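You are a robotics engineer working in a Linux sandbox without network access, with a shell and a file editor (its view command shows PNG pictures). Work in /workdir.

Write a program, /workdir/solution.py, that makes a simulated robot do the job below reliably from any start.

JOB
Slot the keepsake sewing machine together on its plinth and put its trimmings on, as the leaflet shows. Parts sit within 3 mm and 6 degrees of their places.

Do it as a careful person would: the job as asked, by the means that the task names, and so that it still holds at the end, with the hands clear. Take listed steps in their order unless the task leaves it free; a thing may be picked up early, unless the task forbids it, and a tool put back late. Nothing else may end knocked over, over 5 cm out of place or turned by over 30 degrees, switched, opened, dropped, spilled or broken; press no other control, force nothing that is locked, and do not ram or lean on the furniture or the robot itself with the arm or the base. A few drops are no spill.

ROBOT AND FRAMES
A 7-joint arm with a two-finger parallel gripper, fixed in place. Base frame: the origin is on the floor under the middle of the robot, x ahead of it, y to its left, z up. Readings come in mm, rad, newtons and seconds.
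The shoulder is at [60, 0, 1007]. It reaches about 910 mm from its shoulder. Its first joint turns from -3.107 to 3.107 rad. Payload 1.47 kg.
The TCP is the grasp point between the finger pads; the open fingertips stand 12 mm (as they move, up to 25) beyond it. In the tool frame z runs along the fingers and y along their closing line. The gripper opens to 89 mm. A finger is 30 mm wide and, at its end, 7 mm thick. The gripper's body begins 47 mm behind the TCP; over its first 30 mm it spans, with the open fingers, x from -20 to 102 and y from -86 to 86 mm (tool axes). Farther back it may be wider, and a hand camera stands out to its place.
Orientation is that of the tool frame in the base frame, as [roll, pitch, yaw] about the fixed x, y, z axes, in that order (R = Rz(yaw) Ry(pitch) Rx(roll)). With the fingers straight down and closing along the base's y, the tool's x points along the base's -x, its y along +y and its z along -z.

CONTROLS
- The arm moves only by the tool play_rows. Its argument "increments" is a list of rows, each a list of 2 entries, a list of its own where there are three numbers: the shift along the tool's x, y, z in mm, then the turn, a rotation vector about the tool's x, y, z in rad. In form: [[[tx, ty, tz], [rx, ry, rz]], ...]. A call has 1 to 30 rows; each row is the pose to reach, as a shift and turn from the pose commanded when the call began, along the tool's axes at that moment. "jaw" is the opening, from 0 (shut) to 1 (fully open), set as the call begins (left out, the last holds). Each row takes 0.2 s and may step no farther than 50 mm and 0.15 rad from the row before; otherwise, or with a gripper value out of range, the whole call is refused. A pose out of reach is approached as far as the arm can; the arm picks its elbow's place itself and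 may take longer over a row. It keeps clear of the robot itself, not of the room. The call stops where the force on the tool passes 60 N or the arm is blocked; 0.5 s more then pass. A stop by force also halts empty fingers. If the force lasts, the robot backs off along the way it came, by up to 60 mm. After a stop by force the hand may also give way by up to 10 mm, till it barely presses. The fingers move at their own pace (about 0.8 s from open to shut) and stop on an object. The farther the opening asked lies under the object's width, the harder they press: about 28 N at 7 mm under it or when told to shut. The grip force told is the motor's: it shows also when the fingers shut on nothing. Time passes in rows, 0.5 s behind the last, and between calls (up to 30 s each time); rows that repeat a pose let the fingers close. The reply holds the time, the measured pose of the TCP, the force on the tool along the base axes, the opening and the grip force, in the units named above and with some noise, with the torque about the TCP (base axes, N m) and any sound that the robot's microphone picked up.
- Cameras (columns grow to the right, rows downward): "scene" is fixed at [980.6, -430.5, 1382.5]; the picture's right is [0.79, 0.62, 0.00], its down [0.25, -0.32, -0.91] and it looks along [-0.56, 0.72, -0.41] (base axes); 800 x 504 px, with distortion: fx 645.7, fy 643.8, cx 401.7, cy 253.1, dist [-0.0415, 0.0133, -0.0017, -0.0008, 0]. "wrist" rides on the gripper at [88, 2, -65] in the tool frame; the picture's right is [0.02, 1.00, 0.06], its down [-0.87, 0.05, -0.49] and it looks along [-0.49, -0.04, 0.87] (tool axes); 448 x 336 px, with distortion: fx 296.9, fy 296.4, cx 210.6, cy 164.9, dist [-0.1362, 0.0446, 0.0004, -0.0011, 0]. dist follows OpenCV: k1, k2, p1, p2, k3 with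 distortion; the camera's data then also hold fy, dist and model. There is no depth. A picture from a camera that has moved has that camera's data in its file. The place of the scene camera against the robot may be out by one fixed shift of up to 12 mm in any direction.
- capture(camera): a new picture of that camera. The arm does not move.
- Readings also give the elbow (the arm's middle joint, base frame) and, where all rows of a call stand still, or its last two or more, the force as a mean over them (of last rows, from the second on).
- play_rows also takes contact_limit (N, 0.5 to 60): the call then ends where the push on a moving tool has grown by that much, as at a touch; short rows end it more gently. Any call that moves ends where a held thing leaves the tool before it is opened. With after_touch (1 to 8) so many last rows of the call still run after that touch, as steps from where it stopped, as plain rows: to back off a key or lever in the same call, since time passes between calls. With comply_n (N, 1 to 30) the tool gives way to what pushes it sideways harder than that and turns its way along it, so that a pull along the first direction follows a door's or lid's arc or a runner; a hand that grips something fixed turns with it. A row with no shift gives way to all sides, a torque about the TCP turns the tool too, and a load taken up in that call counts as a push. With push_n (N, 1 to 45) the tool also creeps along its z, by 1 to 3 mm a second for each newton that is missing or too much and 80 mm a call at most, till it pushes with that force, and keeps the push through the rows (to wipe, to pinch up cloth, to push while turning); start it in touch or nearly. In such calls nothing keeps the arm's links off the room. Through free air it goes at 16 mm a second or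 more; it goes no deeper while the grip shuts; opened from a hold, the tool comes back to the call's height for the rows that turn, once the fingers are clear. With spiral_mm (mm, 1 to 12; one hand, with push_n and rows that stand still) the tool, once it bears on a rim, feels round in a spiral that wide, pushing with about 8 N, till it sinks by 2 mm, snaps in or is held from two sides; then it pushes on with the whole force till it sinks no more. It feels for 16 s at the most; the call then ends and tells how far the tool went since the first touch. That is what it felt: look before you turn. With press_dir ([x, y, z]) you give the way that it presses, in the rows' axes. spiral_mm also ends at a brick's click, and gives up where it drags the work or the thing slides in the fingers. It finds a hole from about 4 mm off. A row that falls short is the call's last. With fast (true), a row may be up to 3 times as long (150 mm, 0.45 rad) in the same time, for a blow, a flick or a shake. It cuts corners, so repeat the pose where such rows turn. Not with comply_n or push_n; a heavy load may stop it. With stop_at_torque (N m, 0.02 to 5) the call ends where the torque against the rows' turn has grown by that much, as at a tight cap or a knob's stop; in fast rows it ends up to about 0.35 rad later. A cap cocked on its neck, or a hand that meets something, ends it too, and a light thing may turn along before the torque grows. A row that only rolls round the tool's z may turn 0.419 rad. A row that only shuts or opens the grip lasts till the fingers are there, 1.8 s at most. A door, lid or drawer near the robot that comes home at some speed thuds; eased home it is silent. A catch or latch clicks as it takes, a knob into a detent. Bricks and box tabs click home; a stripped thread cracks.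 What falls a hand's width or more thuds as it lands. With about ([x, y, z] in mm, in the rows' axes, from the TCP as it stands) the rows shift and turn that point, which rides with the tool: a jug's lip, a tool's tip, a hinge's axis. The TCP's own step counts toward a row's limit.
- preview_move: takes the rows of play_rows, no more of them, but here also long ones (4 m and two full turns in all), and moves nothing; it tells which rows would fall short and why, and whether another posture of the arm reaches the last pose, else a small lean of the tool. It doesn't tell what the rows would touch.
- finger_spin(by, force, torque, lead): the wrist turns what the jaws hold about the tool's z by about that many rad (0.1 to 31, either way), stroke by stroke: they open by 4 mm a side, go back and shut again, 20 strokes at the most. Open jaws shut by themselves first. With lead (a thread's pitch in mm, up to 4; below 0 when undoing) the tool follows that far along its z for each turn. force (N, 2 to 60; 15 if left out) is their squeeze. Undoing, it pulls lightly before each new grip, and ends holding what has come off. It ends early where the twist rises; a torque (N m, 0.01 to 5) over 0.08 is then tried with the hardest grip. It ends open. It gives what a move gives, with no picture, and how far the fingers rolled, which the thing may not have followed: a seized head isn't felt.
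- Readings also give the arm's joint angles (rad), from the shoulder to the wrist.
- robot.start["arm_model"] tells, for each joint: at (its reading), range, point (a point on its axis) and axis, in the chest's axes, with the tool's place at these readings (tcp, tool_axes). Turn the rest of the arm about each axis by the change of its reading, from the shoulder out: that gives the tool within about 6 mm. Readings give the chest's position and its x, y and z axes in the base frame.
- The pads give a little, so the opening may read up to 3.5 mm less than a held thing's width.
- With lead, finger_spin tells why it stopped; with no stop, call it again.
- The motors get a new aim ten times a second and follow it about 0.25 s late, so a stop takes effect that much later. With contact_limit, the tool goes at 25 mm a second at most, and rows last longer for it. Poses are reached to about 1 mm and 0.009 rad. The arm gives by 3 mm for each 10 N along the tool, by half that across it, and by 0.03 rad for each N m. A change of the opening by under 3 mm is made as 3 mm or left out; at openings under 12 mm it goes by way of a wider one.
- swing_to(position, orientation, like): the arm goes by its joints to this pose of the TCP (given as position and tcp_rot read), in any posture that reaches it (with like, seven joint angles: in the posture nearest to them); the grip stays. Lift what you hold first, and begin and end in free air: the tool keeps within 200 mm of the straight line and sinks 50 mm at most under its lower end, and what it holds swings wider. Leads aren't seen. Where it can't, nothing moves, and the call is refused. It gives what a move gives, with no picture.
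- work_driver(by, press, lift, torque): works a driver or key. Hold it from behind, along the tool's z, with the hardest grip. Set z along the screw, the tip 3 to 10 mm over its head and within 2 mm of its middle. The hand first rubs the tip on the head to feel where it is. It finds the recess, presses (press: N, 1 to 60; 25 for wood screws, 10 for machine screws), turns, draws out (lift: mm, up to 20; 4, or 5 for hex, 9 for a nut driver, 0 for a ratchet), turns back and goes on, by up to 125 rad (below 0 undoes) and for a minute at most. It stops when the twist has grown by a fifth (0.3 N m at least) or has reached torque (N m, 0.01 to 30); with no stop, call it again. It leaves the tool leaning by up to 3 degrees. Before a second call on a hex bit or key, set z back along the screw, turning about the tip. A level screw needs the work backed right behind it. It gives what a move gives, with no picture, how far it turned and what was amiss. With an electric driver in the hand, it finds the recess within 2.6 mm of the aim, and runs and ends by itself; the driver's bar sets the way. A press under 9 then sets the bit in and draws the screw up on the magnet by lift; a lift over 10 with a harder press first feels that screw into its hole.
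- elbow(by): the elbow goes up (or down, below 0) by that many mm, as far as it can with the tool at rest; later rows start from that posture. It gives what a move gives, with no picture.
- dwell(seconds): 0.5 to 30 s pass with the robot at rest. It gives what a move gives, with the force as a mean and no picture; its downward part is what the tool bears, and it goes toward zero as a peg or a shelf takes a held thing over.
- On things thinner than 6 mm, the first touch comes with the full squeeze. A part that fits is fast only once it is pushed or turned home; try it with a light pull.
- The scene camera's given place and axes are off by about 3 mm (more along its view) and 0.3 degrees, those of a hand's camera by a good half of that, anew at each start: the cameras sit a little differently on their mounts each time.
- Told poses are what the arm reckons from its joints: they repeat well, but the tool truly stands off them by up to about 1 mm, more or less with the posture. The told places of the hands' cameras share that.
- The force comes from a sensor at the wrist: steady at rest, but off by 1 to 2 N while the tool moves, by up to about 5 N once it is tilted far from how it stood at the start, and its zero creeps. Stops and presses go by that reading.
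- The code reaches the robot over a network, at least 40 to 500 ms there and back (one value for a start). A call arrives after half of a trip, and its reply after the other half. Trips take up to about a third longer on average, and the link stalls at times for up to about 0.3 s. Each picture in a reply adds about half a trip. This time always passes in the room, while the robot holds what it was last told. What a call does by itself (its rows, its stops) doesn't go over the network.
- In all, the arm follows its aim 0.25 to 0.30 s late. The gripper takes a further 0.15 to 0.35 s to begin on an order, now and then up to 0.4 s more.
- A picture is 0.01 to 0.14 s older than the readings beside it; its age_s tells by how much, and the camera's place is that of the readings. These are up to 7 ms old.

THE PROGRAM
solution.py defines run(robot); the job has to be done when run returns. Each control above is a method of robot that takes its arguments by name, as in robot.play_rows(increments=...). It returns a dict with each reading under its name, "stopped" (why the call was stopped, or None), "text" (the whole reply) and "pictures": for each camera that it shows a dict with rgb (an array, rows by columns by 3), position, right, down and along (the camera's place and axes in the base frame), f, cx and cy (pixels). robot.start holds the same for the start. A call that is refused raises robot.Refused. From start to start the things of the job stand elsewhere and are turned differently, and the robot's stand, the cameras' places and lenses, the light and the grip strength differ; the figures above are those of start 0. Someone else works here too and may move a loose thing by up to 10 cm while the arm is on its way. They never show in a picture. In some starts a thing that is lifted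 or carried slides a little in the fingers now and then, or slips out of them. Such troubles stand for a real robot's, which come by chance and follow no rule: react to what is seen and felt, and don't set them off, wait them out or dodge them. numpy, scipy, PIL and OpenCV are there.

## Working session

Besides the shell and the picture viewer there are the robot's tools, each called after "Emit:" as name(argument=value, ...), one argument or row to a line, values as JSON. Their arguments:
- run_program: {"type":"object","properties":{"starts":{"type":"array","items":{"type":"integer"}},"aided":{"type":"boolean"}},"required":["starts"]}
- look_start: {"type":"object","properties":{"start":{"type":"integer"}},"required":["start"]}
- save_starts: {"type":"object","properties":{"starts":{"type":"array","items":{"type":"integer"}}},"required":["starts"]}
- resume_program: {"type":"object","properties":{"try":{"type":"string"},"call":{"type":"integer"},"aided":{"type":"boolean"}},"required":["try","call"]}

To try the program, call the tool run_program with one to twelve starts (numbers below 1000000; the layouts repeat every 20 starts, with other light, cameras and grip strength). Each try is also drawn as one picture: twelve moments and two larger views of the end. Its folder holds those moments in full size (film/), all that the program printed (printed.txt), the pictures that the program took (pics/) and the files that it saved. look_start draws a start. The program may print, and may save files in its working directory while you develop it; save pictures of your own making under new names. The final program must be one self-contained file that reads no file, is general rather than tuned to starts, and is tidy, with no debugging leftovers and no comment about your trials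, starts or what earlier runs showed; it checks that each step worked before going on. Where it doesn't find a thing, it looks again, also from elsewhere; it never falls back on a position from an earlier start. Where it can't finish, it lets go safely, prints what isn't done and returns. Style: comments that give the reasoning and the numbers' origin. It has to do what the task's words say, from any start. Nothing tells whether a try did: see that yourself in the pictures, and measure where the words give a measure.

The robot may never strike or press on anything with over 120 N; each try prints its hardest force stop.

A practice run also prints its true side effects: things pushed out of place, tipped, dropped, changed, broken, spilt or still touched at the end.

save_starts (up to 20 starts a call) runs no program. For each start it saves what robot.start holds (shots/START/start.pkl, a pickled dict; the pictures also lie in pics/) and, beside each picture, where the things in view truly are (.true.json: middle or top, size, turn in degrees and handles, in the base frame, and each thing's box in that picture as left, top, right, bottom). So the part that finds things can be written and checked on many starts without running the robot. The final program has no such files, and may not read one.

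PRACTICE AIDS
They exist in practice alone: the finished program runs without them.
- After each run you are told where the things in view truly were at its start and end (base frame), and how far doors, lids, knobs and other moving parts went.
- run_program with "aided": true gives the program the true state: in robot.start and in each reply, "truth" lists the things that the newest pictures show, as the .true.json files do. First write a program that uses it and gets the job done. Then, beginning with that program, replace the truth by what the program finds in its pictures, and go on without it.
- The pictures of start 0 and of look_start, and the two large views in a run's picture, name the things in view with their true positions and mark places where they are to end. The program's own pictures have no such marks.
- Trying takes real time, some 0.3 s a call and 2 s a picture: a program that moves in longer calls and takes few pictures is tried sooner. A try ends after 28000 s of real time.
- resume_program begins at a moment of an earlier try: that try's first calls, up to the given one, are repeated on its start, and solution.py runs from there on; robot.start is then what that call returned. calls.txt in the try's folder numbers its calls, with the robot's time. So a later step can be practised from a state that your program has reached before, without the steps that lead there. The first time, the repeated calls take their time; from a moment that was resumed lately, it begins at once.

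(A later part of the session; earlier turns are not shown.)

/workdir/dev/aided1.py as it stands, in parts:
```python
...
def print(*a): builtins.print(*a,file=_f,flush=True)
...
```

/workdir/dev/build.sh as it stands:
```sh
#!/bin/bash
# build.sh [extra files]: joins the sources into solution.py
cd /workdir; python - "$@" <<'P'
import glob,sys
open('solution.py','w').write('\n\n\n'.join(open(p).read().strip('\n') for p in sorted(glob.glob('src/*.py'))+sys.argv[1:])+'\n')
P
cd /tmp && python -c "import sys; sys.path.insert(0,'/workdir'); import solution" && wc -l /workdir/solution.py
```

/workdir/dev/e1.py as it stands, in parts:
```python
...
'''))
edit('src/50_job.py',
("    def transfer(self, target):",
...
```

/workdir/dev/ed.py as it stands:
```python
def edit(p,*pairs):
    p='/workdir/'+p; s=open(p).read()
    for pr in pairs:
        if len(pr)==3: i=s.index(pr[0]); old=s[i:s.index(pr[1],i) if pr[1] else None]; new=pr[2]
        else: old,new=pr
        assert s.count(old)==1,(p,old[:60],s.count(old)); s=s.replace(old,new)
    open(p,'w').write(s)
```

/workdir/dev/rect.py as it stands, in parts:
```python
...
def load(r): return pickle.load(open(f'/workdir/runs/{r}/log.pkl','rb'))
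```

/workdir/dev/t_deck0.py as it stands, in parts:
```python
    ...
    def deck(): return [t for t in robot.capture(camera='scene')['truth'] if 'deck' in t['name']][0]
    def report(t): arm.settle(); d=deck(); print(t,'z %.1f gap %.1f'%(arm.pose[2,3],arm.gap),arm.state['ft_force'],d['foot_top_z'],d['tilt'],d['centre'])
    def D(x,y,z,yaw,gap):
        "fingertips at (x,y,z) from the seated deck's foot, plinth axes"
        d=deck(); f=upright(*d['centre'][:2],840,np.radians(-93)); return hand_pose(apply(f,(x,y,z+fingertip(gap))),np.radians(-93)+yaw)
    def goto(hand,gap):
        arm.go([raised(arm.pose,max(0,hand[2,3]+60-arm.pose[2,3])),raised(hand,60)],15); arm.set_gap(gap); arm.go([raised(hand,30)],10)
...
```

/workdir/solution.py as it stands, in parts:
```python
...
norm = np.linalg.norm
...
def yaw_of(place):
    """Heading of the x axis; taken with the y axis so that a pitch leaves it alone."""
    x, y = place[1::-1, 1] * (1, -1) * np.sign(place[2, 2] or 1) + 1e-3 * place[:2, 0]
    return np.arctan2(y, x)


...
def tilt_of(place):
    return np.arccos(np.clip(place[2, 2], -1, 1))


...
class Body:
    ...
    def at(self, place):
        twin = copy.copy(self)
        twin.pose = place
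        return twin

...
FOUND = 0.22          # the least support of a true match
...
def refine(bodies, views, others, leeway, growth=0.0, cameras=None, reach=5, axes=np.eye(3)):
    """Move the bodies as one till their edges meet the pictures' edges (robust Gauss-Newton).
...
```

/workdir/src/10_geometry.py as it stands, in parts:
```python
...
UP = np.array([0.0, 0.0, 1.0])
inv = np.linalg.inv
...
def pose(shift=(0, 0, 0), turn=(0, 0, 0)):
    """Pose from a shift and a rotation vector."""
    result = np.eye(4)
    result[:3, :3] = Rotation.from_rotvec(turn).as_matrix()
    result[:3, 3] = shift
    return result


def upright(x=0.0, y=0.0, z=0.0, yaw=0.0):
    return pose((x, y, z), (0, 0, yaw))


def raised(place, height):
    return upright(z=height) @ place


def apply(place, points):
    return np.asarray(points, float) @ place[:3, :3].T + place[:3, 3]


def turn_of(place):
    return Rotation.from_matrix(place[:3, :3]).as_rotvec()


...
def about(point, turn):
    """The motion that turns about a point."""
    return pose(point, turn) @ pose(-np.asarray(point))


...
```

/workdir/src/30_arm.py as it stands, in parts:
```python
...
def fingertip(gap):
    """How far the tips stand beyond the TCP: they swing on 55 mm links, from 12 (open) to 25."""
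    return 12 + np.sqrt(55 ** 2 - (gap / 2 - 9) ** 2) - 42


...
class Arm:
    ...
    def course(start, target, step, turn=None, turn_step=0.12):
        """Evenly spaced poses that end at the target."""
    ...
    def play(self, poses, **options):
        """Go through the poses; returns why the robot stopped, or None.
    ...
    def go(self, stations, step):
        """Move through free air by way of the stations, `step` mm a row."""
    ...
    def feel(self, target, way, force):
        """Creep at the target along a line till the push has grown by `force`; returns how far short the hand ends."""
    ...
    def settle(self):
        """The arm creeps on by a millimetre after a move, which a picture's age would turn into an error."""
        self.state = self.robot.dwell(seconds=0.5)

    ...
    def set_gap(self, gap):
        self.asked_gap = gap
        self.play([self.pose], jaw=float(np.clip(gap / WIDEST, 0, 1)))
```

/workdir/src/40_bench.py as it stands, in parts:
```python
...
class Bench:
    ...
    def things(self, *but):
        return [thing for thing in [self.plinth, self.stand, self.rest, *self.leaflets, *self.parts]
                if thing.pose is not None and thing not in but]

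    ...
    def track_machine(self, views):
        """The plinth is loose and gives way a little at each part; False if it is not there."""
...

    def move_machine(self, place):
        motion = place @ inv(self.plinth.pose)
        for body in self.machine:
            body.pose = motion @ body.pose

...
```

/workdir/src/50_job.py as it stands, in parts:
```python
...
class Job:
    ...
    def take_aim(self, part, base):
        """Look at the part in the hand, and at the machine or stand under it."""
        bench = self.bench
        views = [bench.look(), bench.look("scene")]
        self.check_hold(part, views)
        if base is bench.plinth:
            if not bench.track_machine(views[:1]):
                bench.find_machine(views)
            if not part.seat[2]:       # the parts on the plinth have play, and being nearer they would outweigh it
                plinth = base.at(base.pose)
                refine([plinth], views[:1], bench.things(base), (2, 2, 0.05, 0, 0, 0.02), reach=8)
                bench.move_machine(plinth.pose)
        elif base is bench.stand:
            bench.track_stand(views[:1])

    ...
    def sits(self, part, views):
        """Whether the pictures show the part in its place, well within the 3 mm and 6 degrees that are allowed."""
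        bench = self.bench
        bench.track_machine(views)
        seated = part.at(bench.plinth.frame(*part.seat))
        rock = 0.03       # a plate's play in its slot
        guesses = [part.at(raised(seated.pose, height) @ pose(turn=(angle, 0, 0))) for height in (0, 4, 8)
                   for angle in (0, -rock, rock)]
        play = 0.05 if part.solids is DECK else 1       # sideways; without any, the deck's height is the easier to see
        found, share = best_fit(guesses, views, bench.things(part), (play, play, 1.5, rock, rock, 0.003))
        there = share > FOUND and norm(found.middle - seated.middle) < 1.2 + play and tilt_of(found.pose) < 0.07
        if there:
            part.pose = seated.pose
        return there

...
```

```bash
cd /workdir && cat > dev/t_deck.py <<'EOF'
def trial():
    h=D(0,0,3,np.pi/2,43); goto(h,43); arm.feel(raised(h,-3),UP,3)
    arm.go([raised(arm.pose,1.5)],3); arm.set_gap(0); arm.settle()
    h0=arm.pose; c=apply(h0,(0,0,fingertip(32)+4)); X,Y=upright(yaw=np.radians(-93))[:3,:2].T
    def move(p): arm.play(arm.course(arm.pose,p,2,None,0.1))
    def step(d):
        arm.state=rob.play_rows(increments=[[(arm.pose[:3,:3].T@d).tolist(),[0,0,0]]])
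        p=arm.pose[:3,3]-h0[:3,3]; f=np.array(arm.state['ft_force']); return '%.1f,%.1f|%.1f,%.1f'%(p@X,p[2],f@X,f[2])
    for y,turn in ((23.2,0),(0,0),(0,np.pi)):
        m=pose(y*Y)@h0; move(raised(arm.pose,12))
        if turn:
            s=np.sign(arm.state['joint angles'][6]); m=about(c,s*3.1415*UP)@m; arm.play(arm.course(arm.pose,raised(m,12),5,s*np.pi))
        move(raised(m,9)); move(raised(m,5)); arm.feel(raised(m,-8),UP,4); report('on')
        print(step(-0.6*UP))
        for a,n in ((0.3,5),(-0.3,10),(0.3,5)): print(*[step(a*X) for _ in range(n)])
        arm.feel(raised(arm.pose,-8),UP,6); report('after')
    arm.set_gap(43); arm.go([raised(arm.pose,50)],8)
EOF
dev/build.sh dev/t_deck0.py dev/t_deck.py
```

```text
2073 /workdir/solution.py
```

Emit:
resume_program(
  try="036_start214",
  call=447,
  aided=true,
)

```text
start 214: the program ran to its end; ended at 859 s after 104 calls; force stops 0; side effects: none; picture: runs/048_start214/film.png
truly, at the start (base frame, mm): slotted plinth middle [491.0, 361.0, 758.0], turned -93.0 degrees; machine side middle [317.0, 558.0, 798.0], turned -31.0 degrees; machine side middle [292.0, 517.0, 798.0], turned -31.0 degrees; pink head plate middle [223.0, 498.0, 769.0], turned 149.0 degrees; hand wheel middle [295.0, 455.0, 772.0], turned 149.0 degrees; heart sign middle [233.0, 432.0, 769.0], turned 149.0 degrees; spool deck middle [619.0, 326.0, 763.0], turned 73.0 degrees; yellow miniature spool middle [367.0, 306.0, 755.0], turned 75.0 degrees; purple miniature spool middle [540.0, 177.0, 755.0], turned 18.0 degrees; pink pincushion middle [372.0, 449.0, 758.0], turned -125.0 degrees; silver thimble middle [578.0, 243.0, 755.0], turned -146.0 degrees; grey rest middle [594.0, 325.0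, 750.0], turned -77.0 degrees
truly, at the end (base frame, mm): slotted plinth middle [490.0, 360.0, 758.0], turned -93.0 degrees; machine side middle [491.0, 353.0, 798.0], turned -93.0 degrees; machine side middle [514.0, 352.0, 798.0], turned -93.0 degrees; pink head plate middle [505.0, 404.0, 837.0], turned 177.0 degrees; hand wheel middle [500.0, 295.0, 830.0], turned 177.0 degrees; heart sign middle [233.0, 432.0, 769.0], turned 149.0 degrees; spool deck middle [502.0, 338.0, 854.0], turned -93.0 degrees; yellow miniature spool middle [367.0, 306.0, 755.0], turned 75.0 degrees; purple miniature spool middle [540.0, 177.0, 755.0], turned 18.0 degrees; pink pincushion middle [372.0, 449.0, 758.0], turned -125.0 degrees; silver thimble middle [578.0, 243.0, 755.0], turned -146.0 degrees; grey rest middle [593.0, 325.0, 750.0], turned -77.0 degrees; keepsake leaflet middle [549.0, 573.0, 897.0], turned -34.0 degrees; grey parts stand middle [272.0, 497.0, 752.0], turned -31.0 degrees
on z 871.9 gap 32.0 [-0.1, 0.5, 0.0] [843.0, 865.0] 0 [525.0, 336.0, 854.0]
0.3,-0.3|-0.5,0.0
0.3,-0.3|-0.4,0.0 0.3,-0.3|-0.4,0.0 1.4,0.2|-0.7,1.5 1.1,-0.1|-0.9,2.1 1.1,-0.1|-1.1,2.2
1.1,-0.2|-1.4,2.2 1.1,-0.2|-1.4,2.0 1.1,-0.2|-1.5,2.0 1.1,-0.2|-1.3,1.9 0.7,-0.4|0.2,1.0 0.2,-0.3|0.5,0.6 0.1,-0.1|0.3,0.7 0.1,-0.1|0.3,0.8 -1.2,0.3|0.8,1.0 -0.9,0.0|0.8,1.7
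-0.9,-0.1|0.8,1.8 -0.9,-0.1|0.8,1.7 -0.9,-0.1|0.7,1.7 -0.5,-0.4|-0.6,0.3 -0.1,-0.3|-0.4,0.0
after z 872.1 gap 32.0 [0.2, 0.9, 0.4] [843.0, 865.0] 0 [524.0, 336.0, 854.0]
on z 872.3 gap 32.0 [0.3, 0.8, 0.5] [843.0, 865.0] 0 [502.0, 337.0, 854.0]
-0.0,-0.1|-0.7,1.5
-0.1,-0.2|-1.0,2.0 0.7,-0.2|-2.1,2.4 0.8,-0.2|-1.8,2.6 1.3,-0.3|-2.1,2.9 1.6,-0.3|-2.3,2.6
1.6,-0.3|-2.1,2.6 1.6,-0.3|-1.7,2.6 1.5,-0.3|-1.7,2.6 1.3,-0.4|-0.7,3.0 1.3,-0.4|-0.7,3.0 1.3,-0.4|-0.7,2.9 1.2,-0.2|0.2,3.4 1.1,-0.2|0.2,3.4 1.0,-0.2|0.6,3.3 0.9,-0.2|1.2,3.8
0.7,-0.2|1.1,3.6 0.7,-0.2|1.0,3.6 0.7,-0.2|-0.4,3.3 0.7,-0.2|-0.3,3.2 0.7,-0.2|-0.4,3.2
after z 872.0 gap 32.0 [0.3, 0.1, 0.3] [843.0, 865.0] 0 [502.0, 337.0, 854.0]
on z 873.1 gap 32.0 [0.1, 0.4, 0.2] [844.0, 866.0] 0 [504.0, 337.0, 855.0]
0.4,0.9|-0.4,0.0
0.4,0.9|0.0,1.8 0.5,0.7|0.1,2.5 0.5,0.7|0.0,2.5 1.5,0.1|-0.5,0.0 1.3,0.2|-0.5,0.0
1.3,0.2|-0.5,-0.1 1.3,0.2|-0.6,0.0 0.7,0.1|-0.0,0.1 0.6,0.2|0.2,0.2 0.5,0.3|0.6,0.6 0.3,0.4|0.6,0.6 -0.4,0.5|0.5,0.4 -0.4,0.5|0.3,0.4 -0.4,0.5|0.3,0.3 -1.5,0.9|0.7,1.7
-1.3,0.6|0.5,2.0 -1.2,0.6|0.5,2.0 -1.2,0.6|0.4,2.0 -0.4,-0.2|-0.3,0.1 -0.5,-0.2|-0.5,0.0
after z 872.3 gap 32.0 [0.1, 0.9, 0.3] [843.0, 865.0] 0 [503.0, 338.0, 854.0]
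```

```bash
cd /workdir; cat > dev/t_deck.py <<'EOF'
def trial():
    h=D(0,0,3,np.pi/2,43); goto(h,43); arm.feel(raised(h,-3),UP,3)
    arm.go([raised(arm.pose,1.5)],3); arm.set_gap(0); arm.settle()
    h0=arm.pose
    def done(t):
        report(t); d=deck(); print('   ',(arm.pose-h0)[:3,3],np.degrees(turn_of(arm.pose@inv(h0)))); return d['centre'][2]<852 and d['tilt']<3
    for f in (10,20,28,35,40,45,45):
        s=inv(arm.pose)@h0; s[2,3]=0
        arm.play([arm.pose@s]*10,push_n=f)
        if done('steady %d'%f): break
    else:
        for dz in (2,1.5,1.5):
            arm.play([raised(arm.pose,-dz)]*3)
            if done('more'): break
    arm.play(arm.course(arm.pose,raised(arm.pose,15),8))
    arm.set_gap(43); arm.play(arm.course(arm.pose,raised(arm.pose,45),8))
EOF
dev/build.sh dev/t_deck0.py dev/t_deck.py
```

```text
2072 /workdir/solution.py
```

Emit:
resume_program(
  try="036_start214",
  call=447,
  aided=true,
)

```text
start 214: the program ran to its end; ended at 798 s after 53 calls; force stops 0; side effects: none; picture: runs/049_start214/film.png
truly, at the start (base frame, mm): slotted plinth middle [491.0, 361.0, 758.0], turned -93.0 degrees; machine side middle [317.0, 558.0, 798.0], turned -31.0 degrees; machine side middle [292.0, 517.0, 798.0], turned -31.0 degrees; pink head plate middle [223.0, 498.0, 769.0], turned 149.0 degrees; hand wheel middle [295.0, 455.0, 772.0], turned 149.0 degrees; heart sign middle [233.0, 432.0, 769.0], turned 149.0 degrees; spool deck middle [619.0, 326.0, 763.0], turned 73.0 degrees; yellow miniature spool middle [367.0, 306.0, 755.0], turned 75.0 degrees; purple miniature spool middle [540.0, 177.0, 755.0], turned 18.0 degrees; pink pincushion middle [372.0, 449.0, 758.0], turned -125.0 degrees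; silver thimble middle [578.0, 243.0, 755.0], turned -146.0 degrees; grey rest middle [594.0, 325.0, 750.0], turned -77.0 degrees
truly, at the end (base frame, mm): slotted plinth middle [490.0, 363.0, 758.0], turned -93.0 degrees; machine side middle [491.0, 356.0, 798.0], turned -93.0 degrees; machine side middle [515.0, 355.0, 798.0], turned -93.0 degrees; pink head plate middle [506.0, 407.0, 837.0], turned 177.0 degrees; hand wheel middle [500.0, 298.0, 830.0], turned 177.0 degrees; heart sign middle [233.0, 432.0, 769.0], turned 149.0 degrees; spool deck middle [504.0, 341.0, 856.0], turned 87.0 degrees; yellow miniature spool middle [367.0, 306.0, 755.0], turned 75.0 degrees; purple miniature spool middle [540.0, 177.0, 755.0], turned 18.0 degrees; pink pincushion middle [372.0, 449.0, 758.0], turned -125.0 degrees; silver thimble middle [578.0, 243.0, 755.0], turned -146.0 degrees; grey rest middle [593.0, 325.0, 750.0], turned -77.0 degrees; keepsake leaflet middle [549.0, 573.0, 897.0], turned -34.0 degrees; grey parts stand middle [272.0, 497.0, 752.0], turned -31.0 degrees
steady 10 z 871.7 gap 31.5 [-0.4, -2.2, 9.7] [843.0, 864.0] 0 [504.0, 338.0, 854.0]
    [ 1.9  0.2 -0.6] [ 0.1 -0.3 -0.1]
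steady 20 z 871.7 gap 31.5 [-0.6, -3.8, 20.6] [843.0, 864.0] 0 [505.0, 339.0, 854.0]
    [ 2.7  0.  -0.6] [ 0.5 -0.7 -0.1]
steady 28 z 871.6 gap 31.5 [-0.6, -5.0, 28.7] [843.0, 864.0] 0 [504.0, 339.0, 853.0]
    [ 2.1  1.  -0.7] [ 0.1 -0.6 -0. ]
steady 35 z 871.7 gap 31.5 [-0.7, -5.0, 36.2] [843.0, 864.0] 0 [503.0, 340.0, 853.0]
    [ 1.3  1.1 -0.6] [ 0.3 -0.3 -0.1]
steady 40 z 871.6 gap 31.5 [-0.2, -3.1, 39.6] [843.0, 864.0] 0 [503.0, 340.0, 853.0]
    [ 1.   1.7 -0.7] [ 0.2 -0.2  0.2]
steady 45 z 871.5 gap 32.0 [0.1, -2.0, 44.2] [842.0, 864.0] 0 [503.0, 340.0, 853.0]
    [ 0.7  1.8 -0.8] [ 0.4 -0.3  0.1]
steady 45 z 871.5 gap 32.0 [0.5, -0.4, 44.8] [842.0, 864.0] 1 [503.0, 340.0, 853.0]
    [ 0.7  1.8 -0.8] [ 0.5 -0.3  0.1]
more z 871.4 gap 32.0 [0.7, -0.3, 47.3] [842.0, 864.0] 1 [502.0, 340.0, 853.0]
    [ 0.5  1.7 -0.9] [ 0.6 -0.3  0.1]
more z 871.4 gap 32.0 [-0.6, -1.1, 50.6] [842.0, 864.0] 1 [503.0, 340.0, 853.0]
    [ 0.8  1.8 -0.9] [ 0.7 -0.2  0.1]
more z 871.8 gap 31.5 [-0.1, -0.5, 3.3] [843.0, 865.0] 1 [504.0, 341.0, 854.0]
    [ 2.3  2.  -0.5] [ 0.7 -0.4  0.1]
```

Emit:
save_starts(
  starts=[14,54,94,114,134,214],
)

```text
shots/14: start.pkl, pics/000_scene.true.json, pics/000_wrist.true.json
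shots/54: start.pkl, pics/000_scene.true.json, pics/000_wrist.true.json
shots/94: start.pkl, pics/000_scene.true.json, pics/000_wrist.true.json
shots/114: start.pkl, pics/000_scene.true.json, pics/000_wrist.true.json
shots/134: start.pkl, pics/000_scene.true.json, pics/000_wrist.true.json
shots/214: start.pkl, pics/000_scene.true.json, pics/000_wrist.true.json
```

```bash
cd /workdir && dev/build.sh; python3 - <<'EOF'
import json,glob
for s in (14,54,94,114,134,214):
    seen={}
    for f in glob.glob(f'shots/{s}/pics/*.true.json'):
        d=json.load(open(f)); d=d if isinstance(d,list) else d.get('things',d)
        for t in d: seen[t['name']]=t.get('size')
    print(s,[(k[-6:],v) for k,v in sorted(seen.items()) if any(w in k for w in('plinth','side','deck','head','wheel'))])
EOF
```

```text
2031 /workdir/solution.py
14 [(' wheel', [50.0, 4.0, 47.0]), ('e side', [134.0, 4.0, 96.0]), (' plate', [45.0, 4.0, 41.0]), ('plinth', [165.0, 97.0, 27.0]), ('l deck', [52.0, 45.0, 21.0])]
54 [(' wheel', [50.0, 4.0, 47.0]), ('e side', [134.0, 4.0, 96.0]), (' plate', [45.0, 4.0, 41.0]), ('plinth', [165.0, 97.0, 27.0]), ('l deck', [52.0, 45.0, 21.0])]
94 [(' wheel', [50.0, 4.0, 47.0]), ('e side', [134.0, 4.0, 96.0]), (' plate', [45.0, 4.0, 41.0]), ('plinth', [165.0, 97.0, 27.0]), ('l deck', [52.0, 45.0, 21.0])]
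114 [(' wheel', [50.0, 4.0, 47.0]), ('e side', [134.0, 4.0, 96.0]), (' plate', [45.0, 4.0, 41.0]), ('plinth', [165.0, 97.0, 27.0]), ('l deck', [52.0, 45.0, 21.0])]
134 [(' wheel', [50.0, 4.0, 47.0]), ('e side', [134.0, 4.0, 96.0]), (' plate', [45.0, 4.0, 41.0]), ('plinth', [165.0, 97.0, 27.0]), ('l deck', [52.0, 45.0, 21.0])]
214 [(' wheel', [50.0, 4.0, 47.0]), ('e side', [134.0, 4.0, 96.0]), (' plate', [45.0, 4.0, 41.0]), ('plinth', [165.0, 97.0, 27.0]), ('l deck', [52.0, 45.0, 21.0])]
```

```bash
cd /workdir && cat src/27_search.py; sed -n 95,222p src/25_sight.py
```

```text
# ------------------------------------------------------------- finding things

CELL = 3.0            # grid of the overhead maps


def grid(centre, reach):
    steps = np.arange(-reach, reach, CELL)
    return np.stack(np.meshgrid(steps, steps, 0.0), axis=-1)[:, :, 0] + centre


def overhead(views, colour, points):
    """For each view: the colour's likeness at the points, and which of them are in the picture."""
    pixels = [view.project(points) for view in views]
    framed = np.array([view.frames(at) for view, at in zip(views, pixels)])
    return framed * [sample(view.likeness(colour), at) for view, at in zip(views, pixels)], framed


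def blobs(body, views, others, centre, reach, heights, count):
    """The places that look most like a patch of the body's colour and size from all the views."""
    points = np.array([grid((*centre[:2], height), reach) for height in heights])
    width = 0.3 * body.radius / CELL
    response = []
    for layer in points:
        likeness, framed = overhead(views, body.colour, layer)
        mean = likeness.sum(axis=0) / (framed.sum(axis=0) + 0.5)
        response.append(cv2.GaussianBlur(mean, (0, 0), width) - cv2.GaussianBlur(mean, (0, 0), 2.5 * width))
    response = np.array(response)
    peaks = (response == ndimage.maximum_filter(response, (5, 9, 9))) & (response > 0.1 * response.max())
    spots = points[peaks][np.argsort(-response[peaks])]
    return spots[np.any([view.sees(spots, others) for view in views], axis=0)][:count]


def attitudes(body, tilts, step):
    """Each of the tilts at headings that move the body's rim by `step` mm from one to the next."""
    headings = np.linspace(0, 2 * np.pi, int(2 * np.pi * body.radius / step), endpoint=False)
    return [upright(yaw=yaw) @ tilt for tilt in tilts
            for yaw in headings[:1 if body.round and abs(tilt[2, 2]) > 0.999 else None]]


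def best_shift(body, views, shifts, step):
    """The body at that one of the shifts where its outline agrees best with the colours, and how well."""
    total, count = np.zeros(len(shifts)), 0
    for view in views:
        middle, size = view.project(body.middle), view.pixel_size(body.middle)
        if view.frames(middle):
            points, along, colours = view.edges([body], 1.5 * step / size)
            at = view.project(points)[:, None] + view.project(body.middle + shifts) - middle
            aside = view.leftward(points, along)[:, None] * max(1.5, 0.6 * step / size)
            total, count = total + view.agreement(at + aside, at - aside, colours).sum(axis=0), count + len(points)
    return total.max() / (count + 20), body.at(pose(shifts[total.argmax()]) @ body.pose)


def possible(body, others):
    """Things do not stand in one place or inside one another; a plate in the stand is a quarter within its box."""
    return all(norm(other.middle - body.middle) > 8 for other in others) and body.overlap(others) < 0.4


def best_fit(guesses, views, others, leeway, **options):
    """Refine each guess; returns the one that is borne out best, and its support."""
    for guess in guesses:
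        refine([guess], views, others, leeway, **options)
    fits = [(guess, support([guess], views, others) * possible(guess, others)) for guess in guesses]
    return max(fits, key=lambda fit: fit[1], default=(None, 0))


def around(spot):
    """Spots from which a board is found up to 11 cm away; over such a distance its look changes too much for one."""
    return spot + 65 * np.array(list(itertools.product((-1, 0, 1), (-1, 0, 1), [0])))


def search(body, views, others, spots, tilts, leeway, level=None, growth=0.0):
    """Try the body in all attitudes within half its radius of the spots, resting on the level if one is given.

    A coarse pass picks the promising poses, a fine pass tries their neighbours, and the best are refined.
    """
    def best_of(guesses, step, count, keep):
        across = np.arange(-count, count + 1)
        upward = across[abs(across) < 2] if level is None else [0]
        shifts = step * np.array(list(itertools.product(across, across, upward)))
        if level is not None:
            guesses = [guess.at(raised(guess.pose, level - guess.lowest)) for guess in guesses]
        rated = sorted((best_shift(guess, views, shifts, step) for guess in guesses), key=lambda guess: -guess[0])
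        return list(itertools.islice((guess for _, guess in rated if possible(guess, others)), keep))

    fine = np.clip(0.08 * body.radius, 2, 5)
    turned = [body.at(attitude) for attitude in attitudes(body, tilts, 3 * fine)]
    rough = best_of([twin.at(pose(spot - twin.middle) @ twin.pose) for twin in turned for spot in spots],
                    2 * fine, round(0.55 * body.radius / (2 * fine)), 30 + len(tilts) // 2)
    axes = [(0, 0, 0), UP, -UP] + [*np.eye(3)[:2], *-np.eye(3)[:2]] * (level is None)
    nudges = 1.2 * fine / body.radius * np.array(axes)
    near = [guess.at(about(guess.middle, nudge) @ guess.pose) for guess in rough for nudge in nudges]
    return best_fit(best_of(near, fine, 2, 10 + len(tilts) // 8), views, others, leeway, growth=growth)


def find_leaflet(views, level, near, bearing):
    """The leaflet, as the longest straight border of the table behind the plinth."""
    points = grid((*near[:2], level), 480)
    table = overhead(views, "table", points)[0].max(axis=0).astype(np.float32)
    middle = len(table) // 2
    lines = []
    for yaw in bearing - np.pi / 2 + np.arange(-0.7, 0.7, 0.01):
        turned = cv2.warpAffine(table, cv2.getRotationMatrix2D((middle, middle), np.degrees(yaw), 1), table.shape) > 0.5
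        behind = ndimage.maximum_filter1d(turned, 21, axis=0, origin=-10)
        border = (turned[:-2] & ~behind[2:])[middle:middle + 100, middle - 80:middle + 80]
        lines.append((border.sum(axis=1).max(), yaw, middle + 1 + border.sum(axis=1).argmax(), turned))
    length, yaw, row, turned = max(lines, key=lambda line: line[0])
    if length * CELL < 120:
        return None
    # It ends where the table shows again just behind its foot.
    stretches = ndimage.label(turned[row + 3:row + 12].mean(axis=0) < 0.3)[0]
    longest = np.bincount(stretches, turned[row - 2])[1:].argmax() + 1
    left, right = (np.flatnonzero(stretches == longest)[[0, -1]] - middle) * CELL
    place = upright(*near[:2], level, yaw) @ upright((left + right) / 2, (row - middle) * CELL)
    # Shadows and specks can falsify either end, so the sheet's own edges have the last word.
    steps = 3 + int(abs((right - left) / 2 - SHEET.high[0]) / 12)
    guesses = [Body("leaflet", LEAFLET, place @ upright(12 * step), scale) for step in range(-steps, steps + 1)
               for scale in (0.94, 1, 1.06)]
    return best_fit(guesses, views, [], FLAT, growth=0.04, reach=10)[0]


def paper_tint(leaflet, views):
    """The tint of the brighter half of what is pale on the leaflet's face."""
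    face = leaflet.point(apply(SHEET.place, SHEET.skin(8)))
    pale = [[*PAPER, 0]]
    for view in views:
        seen = sample(np.dstack([view.tint, view.brightness]), view.project(face)[None])[0, view.sees(face, [])]
        pale += seen[norm(seen[:, :2], axis=1) < 0.3].tolist()
    pale.sort(key=lambda pixel: pixel[2])
    return tuple(np.median(pale[len(pale) // 2:], axis=0)[:2])

    def likeness(self, colour):
        """How well each pixel fits a colour, from 0 to 1."""
        return self.likeness_against(self.camera.paper, colour)

    @lru_cache(maxsize=96)
    def likeness_against(self, paper, colour):
        if colour not in TINTS and colour != "table":
            return 1 - np.exp(self.brightness - cv2.dilate(self.brightness, np.ones((13, 13))))
        tint = compressed(np.add(TINTS[colour], paper) if colour in TINTS else (0, 0))
        miss = np.sum((compressed(self.tint) - tint) ** 2, axis=2) / max(0.75, 0.6 * norm(tint) - 0.4) ** 2
        return 1 / (1 + miss) ** 2

    def edges(self, bodies, spacing):
        """Points on the bodies' edges, about `spacing` pixels apart, with directions and colours."""
        runs = []
        for body in bodies:
            step = 2 ** (round(2 * np.log2(spacing * self.pixel_size(body.middle))) / 2)
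            runs += [(apply(place, points), along @ place[:3, :3].T, np.tile([left, right or ""], (len(points), 1)))
                     for solid, place in body.placed()
                     for points, along, left, right in solid.edges(apply(inv(place), self.eye), step) if left]
        return [np.vstack(column) for column in zip(*runs)]

    def leftward(self, points, along):
        return unit(self.project(points + 0.1 * along) - self.project(points))[..., ::-1] * (1, -1)

    def agreement(self, left, right, colours):
        """How well the picture shows each edge's two colours at pixels (edges x tries x 2) on its two sides."""
        own, other = np.ones((2, 2, *left.shape[:2]), np.float32)
        for side, (here, there) in enumerate([(left, right), (right, left)]):
            for colour in set(colours[:, side]) - {""}:
                rows = colours[:, side] == colour
                own[side, rows], other[side, rows] = (sample(self.likeness(colour), at[rows]) for at in (here, there))
        return np.clip((own - other).sum(axis=0) + 0.4 * own[0] * own[1], 0, 1)


class Matches:
    """The visible model edges in a view, each with the picture's edges that lie across it."""

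    def __init__(self, view, bodies, others, reach):
        points, along, colours = view.edges(bodies, 3)
        seen = view.sees(points, [*bodies, *others])
        self.view, self.points, self.along = view, points[seen], along[seen]
        self.pixels, self.normals = view.project(self.points), view.leftward(self.points, self.along)
        self.offsets = self.weights = np.zeros((0, 1))
        if not seen.any():
            return
        steps = np.arange(-reach - 1.5, reach + 1.6, 0.5)
        normals = self.normals[:, None]
        lines = self.pixels[:, None] + steps[:, None] * normals
        strips = [sample(view.channels, lines + k * normals[..., ::-1] * (1, -1)) for k in (-1, 0, 1)]
        profile = np.mean(strips, axis=0)
        across = norm(profile[:, 4:] + profile[:, 3:-1] - profile[:, 1:-3] - profile[:, :-4], axis=2) / 3
        aslant = norm(strips[2] - strips[0], axis=2)[:, 3:-3] / 2
        before, peak, after = across[:, :-2], across[:, 1:-1], across[:, 2:]
        summit = 0.25 * (after - before) / np.maximum(2 * peak - before - after, 1e-6)       # of a parabola
        self.offsets = steps[3:-3] + np.clip(summit, -0.25, 0.25)
        faint = 1.5 + 0.012 * profile[:, 3:-3, 0]         # slope of grain and of soft shadows, in grey levels a pixel
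        strength = (peak >= before) * (peak > after) * peak ** 2 / (peak ** 2 + 3 * aslant ** 2 + faint ** 2)
        fitting = view.agreement(lines[:, 3:-3] + 1.8 * normals, lines[:, 3:-3] - 1.8 * normals, colours[seen])
        self.weights = strength * np.sqrt(fitting)

    def misses(self, points, blur):
        """For the points as they now lie: how far off the likeliest edge is, in pixels, and how sure that is."""
        gaps = self.offsets - np.sum((self.view.project(points) - self.pixels) * self.normals, axis=1)[:, None]
        weights = self.weights * np.exp(-0.5 * (gaps / blur) ** 2)
        best = np.arange(len(gaps)), weights.argmax(axis=1)
        return gaps[best], weights[best]


def refine(bodies, views, others, leeway, growth=0.0, cameras=None, reach=5, axes=np.eye(3)):
    """Move the bodies as one till their edges meet the pictures' edges (robust Gauss-Newton).

    `leeway` (along `axes`), `growth` and the leeways in `cameras` are the expected errors of the
    bodies' pose, of their scale and of the cameras' poses.  `reach` is the first search width in pixels.
    """
    cameras = cameras or {}
    spread = np.concatenate([leeway, [growth], *cameras.values()])
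    total = np.zeros(len(spread))
    for blur in (reach / 2, reach / 3, 1.2, 0.8):
        matches = [Matches(view, bodies, others, 2 * blur + 1) for view in views]
        in_model = [apply(inv(bodies[0].pose), m.points) / bodies[0].scale for m in matches]
        # The fingers tie the hand's camera to the hand, also along the tool, which turning the hand cannot.
        fingers = [Matches(view, [view.hand], [], 2 * blur + 1)
                   for view in views if view.camera in cameras and view.camera.on_hand]
        for _ in range(4):
            pivot = bodies[0].middle
            normal, pull = np.eye(len(spread)), -total
            for match, model_points in itertools.zip_longest(matches + fingers, in_model):
                view, points = match.view, match.points if match in fingers else bodies[0].point(model_points)
                misses, weights = match.misses(points, blur)
                nudged = view.project(points + 0.01 * np.eye(3)[:, None]) - view.project(points)
                slope = np.sum(nudged * match.normals, axis=2).T / 0.01
                columns = [slope @ axes, np.cross(points - pivot, slope) @ axes,
                           np.sum(slope * (points - bodies[0].pose[:3, 3]), axis=1, keepdims=True)]
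                for camera in cameras:
                    frame = -view.pose[:3, :3] * (camera is view.camera)
                    columns += [slope @ frame, np.cross(points - view.eye, slope) @ frame]
                jacobian = np.hstack(columns) * spread
                jacobian[:, :7] *= match in matches
                weighted = jacobian.T * weights / blur ** 2
                normal, pull = normal + weighted @ jacobian, pull + weighted @ misses
            step = np.linalg.solve(normal, pull)
            total, step = total + step, step * spread
            motion = pose(axes @ step[:3]) @ about(pivot, axes @ step[3:6])
            for body in bodies:
                body.pose, body.scale = motion @ body.pose, body.scale * (1 + step[6])
            for camera, change in zip(cameras, step[7:].reshape(-1, 6)):
                camera.fix = camera.fix @ pose(change[:3], change[3:])


def evidence(bodies, views, others, way=None):
    """For each visible point of the bodies' edges, or of those that run that way, how well the pictures bear it out."""
    matches = [Matches(view, bodies, others, 2) for view in views]
    weights = np.concatenate([match.misses(match.points, 0.9)[1] for match in matches])
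    return weights if way is None else weights[abs(np.vstack([match.along for match in matches]) @ way) > 0.7]


def support(bodies, views, others):
    """The share of the bodies' visible edges that the pictures bear out; 0 if hardly any are visible."""
    weights = evidence(bodies, views, others)
    return weights.sum() / (len(weights) + 10)


def board_is_there(bodies, views, others):
    """A board shifted along its length keeps its long edges, so those that run either way are also asked alone."""
    ways = [evidence(bodies, views, others, way) for way in bodies[0].pose[:3, :2].T]
    return support(bodies, views, others) > FOUND and all((weights - CHANCE).sum() > -1.5 for weights in ways)
```

```bash
cd /workdir && grep -n "FLAT =\|FREE =\|UNSURE =\|FOUND =\|FIXED =\|CHANCE =\|SURE =" src/*.py; cat runs/036_start211/printed.txt | cut -c1-150; cat dev/ed.py; cat dev/judge.py; head -3 dev/e035.txt
```

```text
src/25_sight.py:9:FLAT = (5, 5, 0.3, 0.003, 0.003, 0.1)        # leeway of a pose (shift, turn) for a thing that stands on a known level
src/25_sight.py:10:UNSURE = (8, 8, 8, 0.003, 0.003, 0.1)       # the same on a level yet to be found
src/25_sight.py:11:FREE = (8, 8, 8, 0.25, 0.25, 0.25)
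src/25_sight.py:12:FIXED = (0, 0, 0, 0, 0, 0)
src/25_sight.py:13:CHANCE = 0.15         # the most support that bare table or another thing gives a match
src/25_sight.py:14:FOUND = 0.22          # the least support of a true match
src/25_sight.py:15:SURE = 0.4            # support at which no better match is looked for
Looking again: the hand was held up.
Looking again: stopped in row 6: the held thing left the tool; the commanded pose is now the measured one.
Looking again: the thimble does not sit right.
Looking again: the thimble does not sit right.
Looking again: the thimble does not sit right.
Looking again: the thimble does not sit right.
Looking again: the thimble does not sit right.
Looking again: the thimble does not sit right.
Looking again: the thimble does not sit right.
Looking again: the thimble does not sit right.
Looking again: the thimble does not sit right.
Looking again: the thimble does not sit right.
Looking again: the thimble does not sit right.
Looking again: the thimble does not sit right.
Stopped: the thimble could not be put in its place.  Not done: thimble, pincushion, heart sign.
def edit(p,*pairs):
    p='/workdir/'+p; s=open(p).read()
    for pr in pairs:
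        if len(pr)==3: i=s.index(pr[0]); old=s[i:s.index(pr[1],i) if pr[1] else None]; new=pr[2]
        else: old,new=pr
        assert s.count(old)==1,(p,old[:60],s.count(old)); s=s.replace(old,new)
    open(p,'w').write(s)
"""judge.py FILE: lines 'start | plinth | side | side | head | wheel | sign | deck | yellow | purple | cushion | thimble' with x y z yaw each"""
import sys; sys.path.insert(0,'..')
from solution import *
ORDER=[1,0,2,3,9,4,5,6,8,7]
for line in open(sys.argv[1]):
    if not line.strip(): continue
    name,*rows=line.split('|'); rows=np.array([[float(v) for v in r.split()] for r in rows])
    best=None
    for s in np.arange(0.9,1.1,0.004):
        for dy in (-0.5,-0.25,0,0.25,0.5):
            P=upright(*rows[0,:2],rows[0,2]+2*s,np.radians(rows[0,3]+dy))
            d=[]
            for k,row in zip(ORDER,rows[1:]):
                n,seat,_=STEPS[k]
                b=Body(n,KINDS[n].solids,upright(*(s*np.array(seat[:3])),seat[3]),s)
                d.append(apply(inv(P),row[:3])-b.middle)
            d=np.array(d); c=(d**2).sum()
            if best is None or c<best[0]: best=(c,s,d)
    c,s,d=best
    ang=[(rows[1+i,3]-rows[0,3]-np.degrees(STEPS[k][1][3])+p/2)%p-p/2 for i,(k,p) in enumerate(zip(ORDER[:6],(360,360,180,180,180,180)))]
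    print(name,'scale %.3f'%s,'off',norm(d,axis=1).round(1),'max turn %.0f'%np.abs(ang).max())
200|313 519 751 4|320 522 791 4|318 545 791 4|268 530 830 94|377 538 823 -86|316 486 762 -176|334 534 844 -176|319 534 848 0|348 535 848 0|257 487 766 0|374 497 763 0
201|428 372 748 -42|435 369 786 -42|450 386 786 -42|405 411 825 -132|485 339 819 -132|406 348 759 138|453 368 839 138|442 378 843 0|464 358 843 0|368 390 762 0|453 313 760 0
202|410 381 747 -35|417 379 785 -35|430 398 785 -35|382 418 824 55|470 355 817 55|391 355 758 144|435 380 837 -35|423 388 841 0|447 372 841 0|348 393 761 0|441 326 759 0
```

```bash
cd /workdir/dev && python3 - <<'EOF'
from ed import edit
edit('src/40_bench.py',
('''    def move_machine(self, place):
        motion = place @ inv(self.plinth.pose)
''','''    def track_seat(self, part, views):
        """The parts on the plinth have play and outweigh it in the pictures, so for its own seats it is asked alone."""
        if not part.seat[2]:
            plinth = self.plinth.at(self.plinth.pose)
            refine([plinth], views, self.things(self.plinth), (2, 2, 0.05, 0, 0, 0.02), reach=8)
            self.move_machine(plinth.pose)

    def move_machine(self, place):
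        motion = upright(*place[:3, 3], yaw_of(place)) @ inv(self.plinth.pose)
'''))
edit('src/50_job.py',
('''            if not part.seat[2]:       # the parts on the plinth have play''','''        elif base is bench.stand:''','''            bench.track_seat(part, views[:1])
'''),
('''        bench.track_machine(views)
        seated =''','''        bench.track_machine(views)
        bench.track_seat(part, views)
        seated ='''),
('''        there = share > FOUND and norm(found.middle - seated.middle) < 1.2 + play and tilt_of(found.pose) < 0.07
''','''        miss = found.middle - seated.middle
        there = share > FOUND and norm(miss) < 2.8 and abs(miss[2]) < 1.2 + play and tilt_of(found.pose) < 0.07
'''),
("in its place, well within the 3 mm","in its place, within the 3 mm"))
EOF
cd .. && dev/build.sh dev/harness.py; df -h /workdir | tail -1
```

```text
2125 /workdir/solution.py
/dev/vda        252G  2.6G   79G   4% /
```

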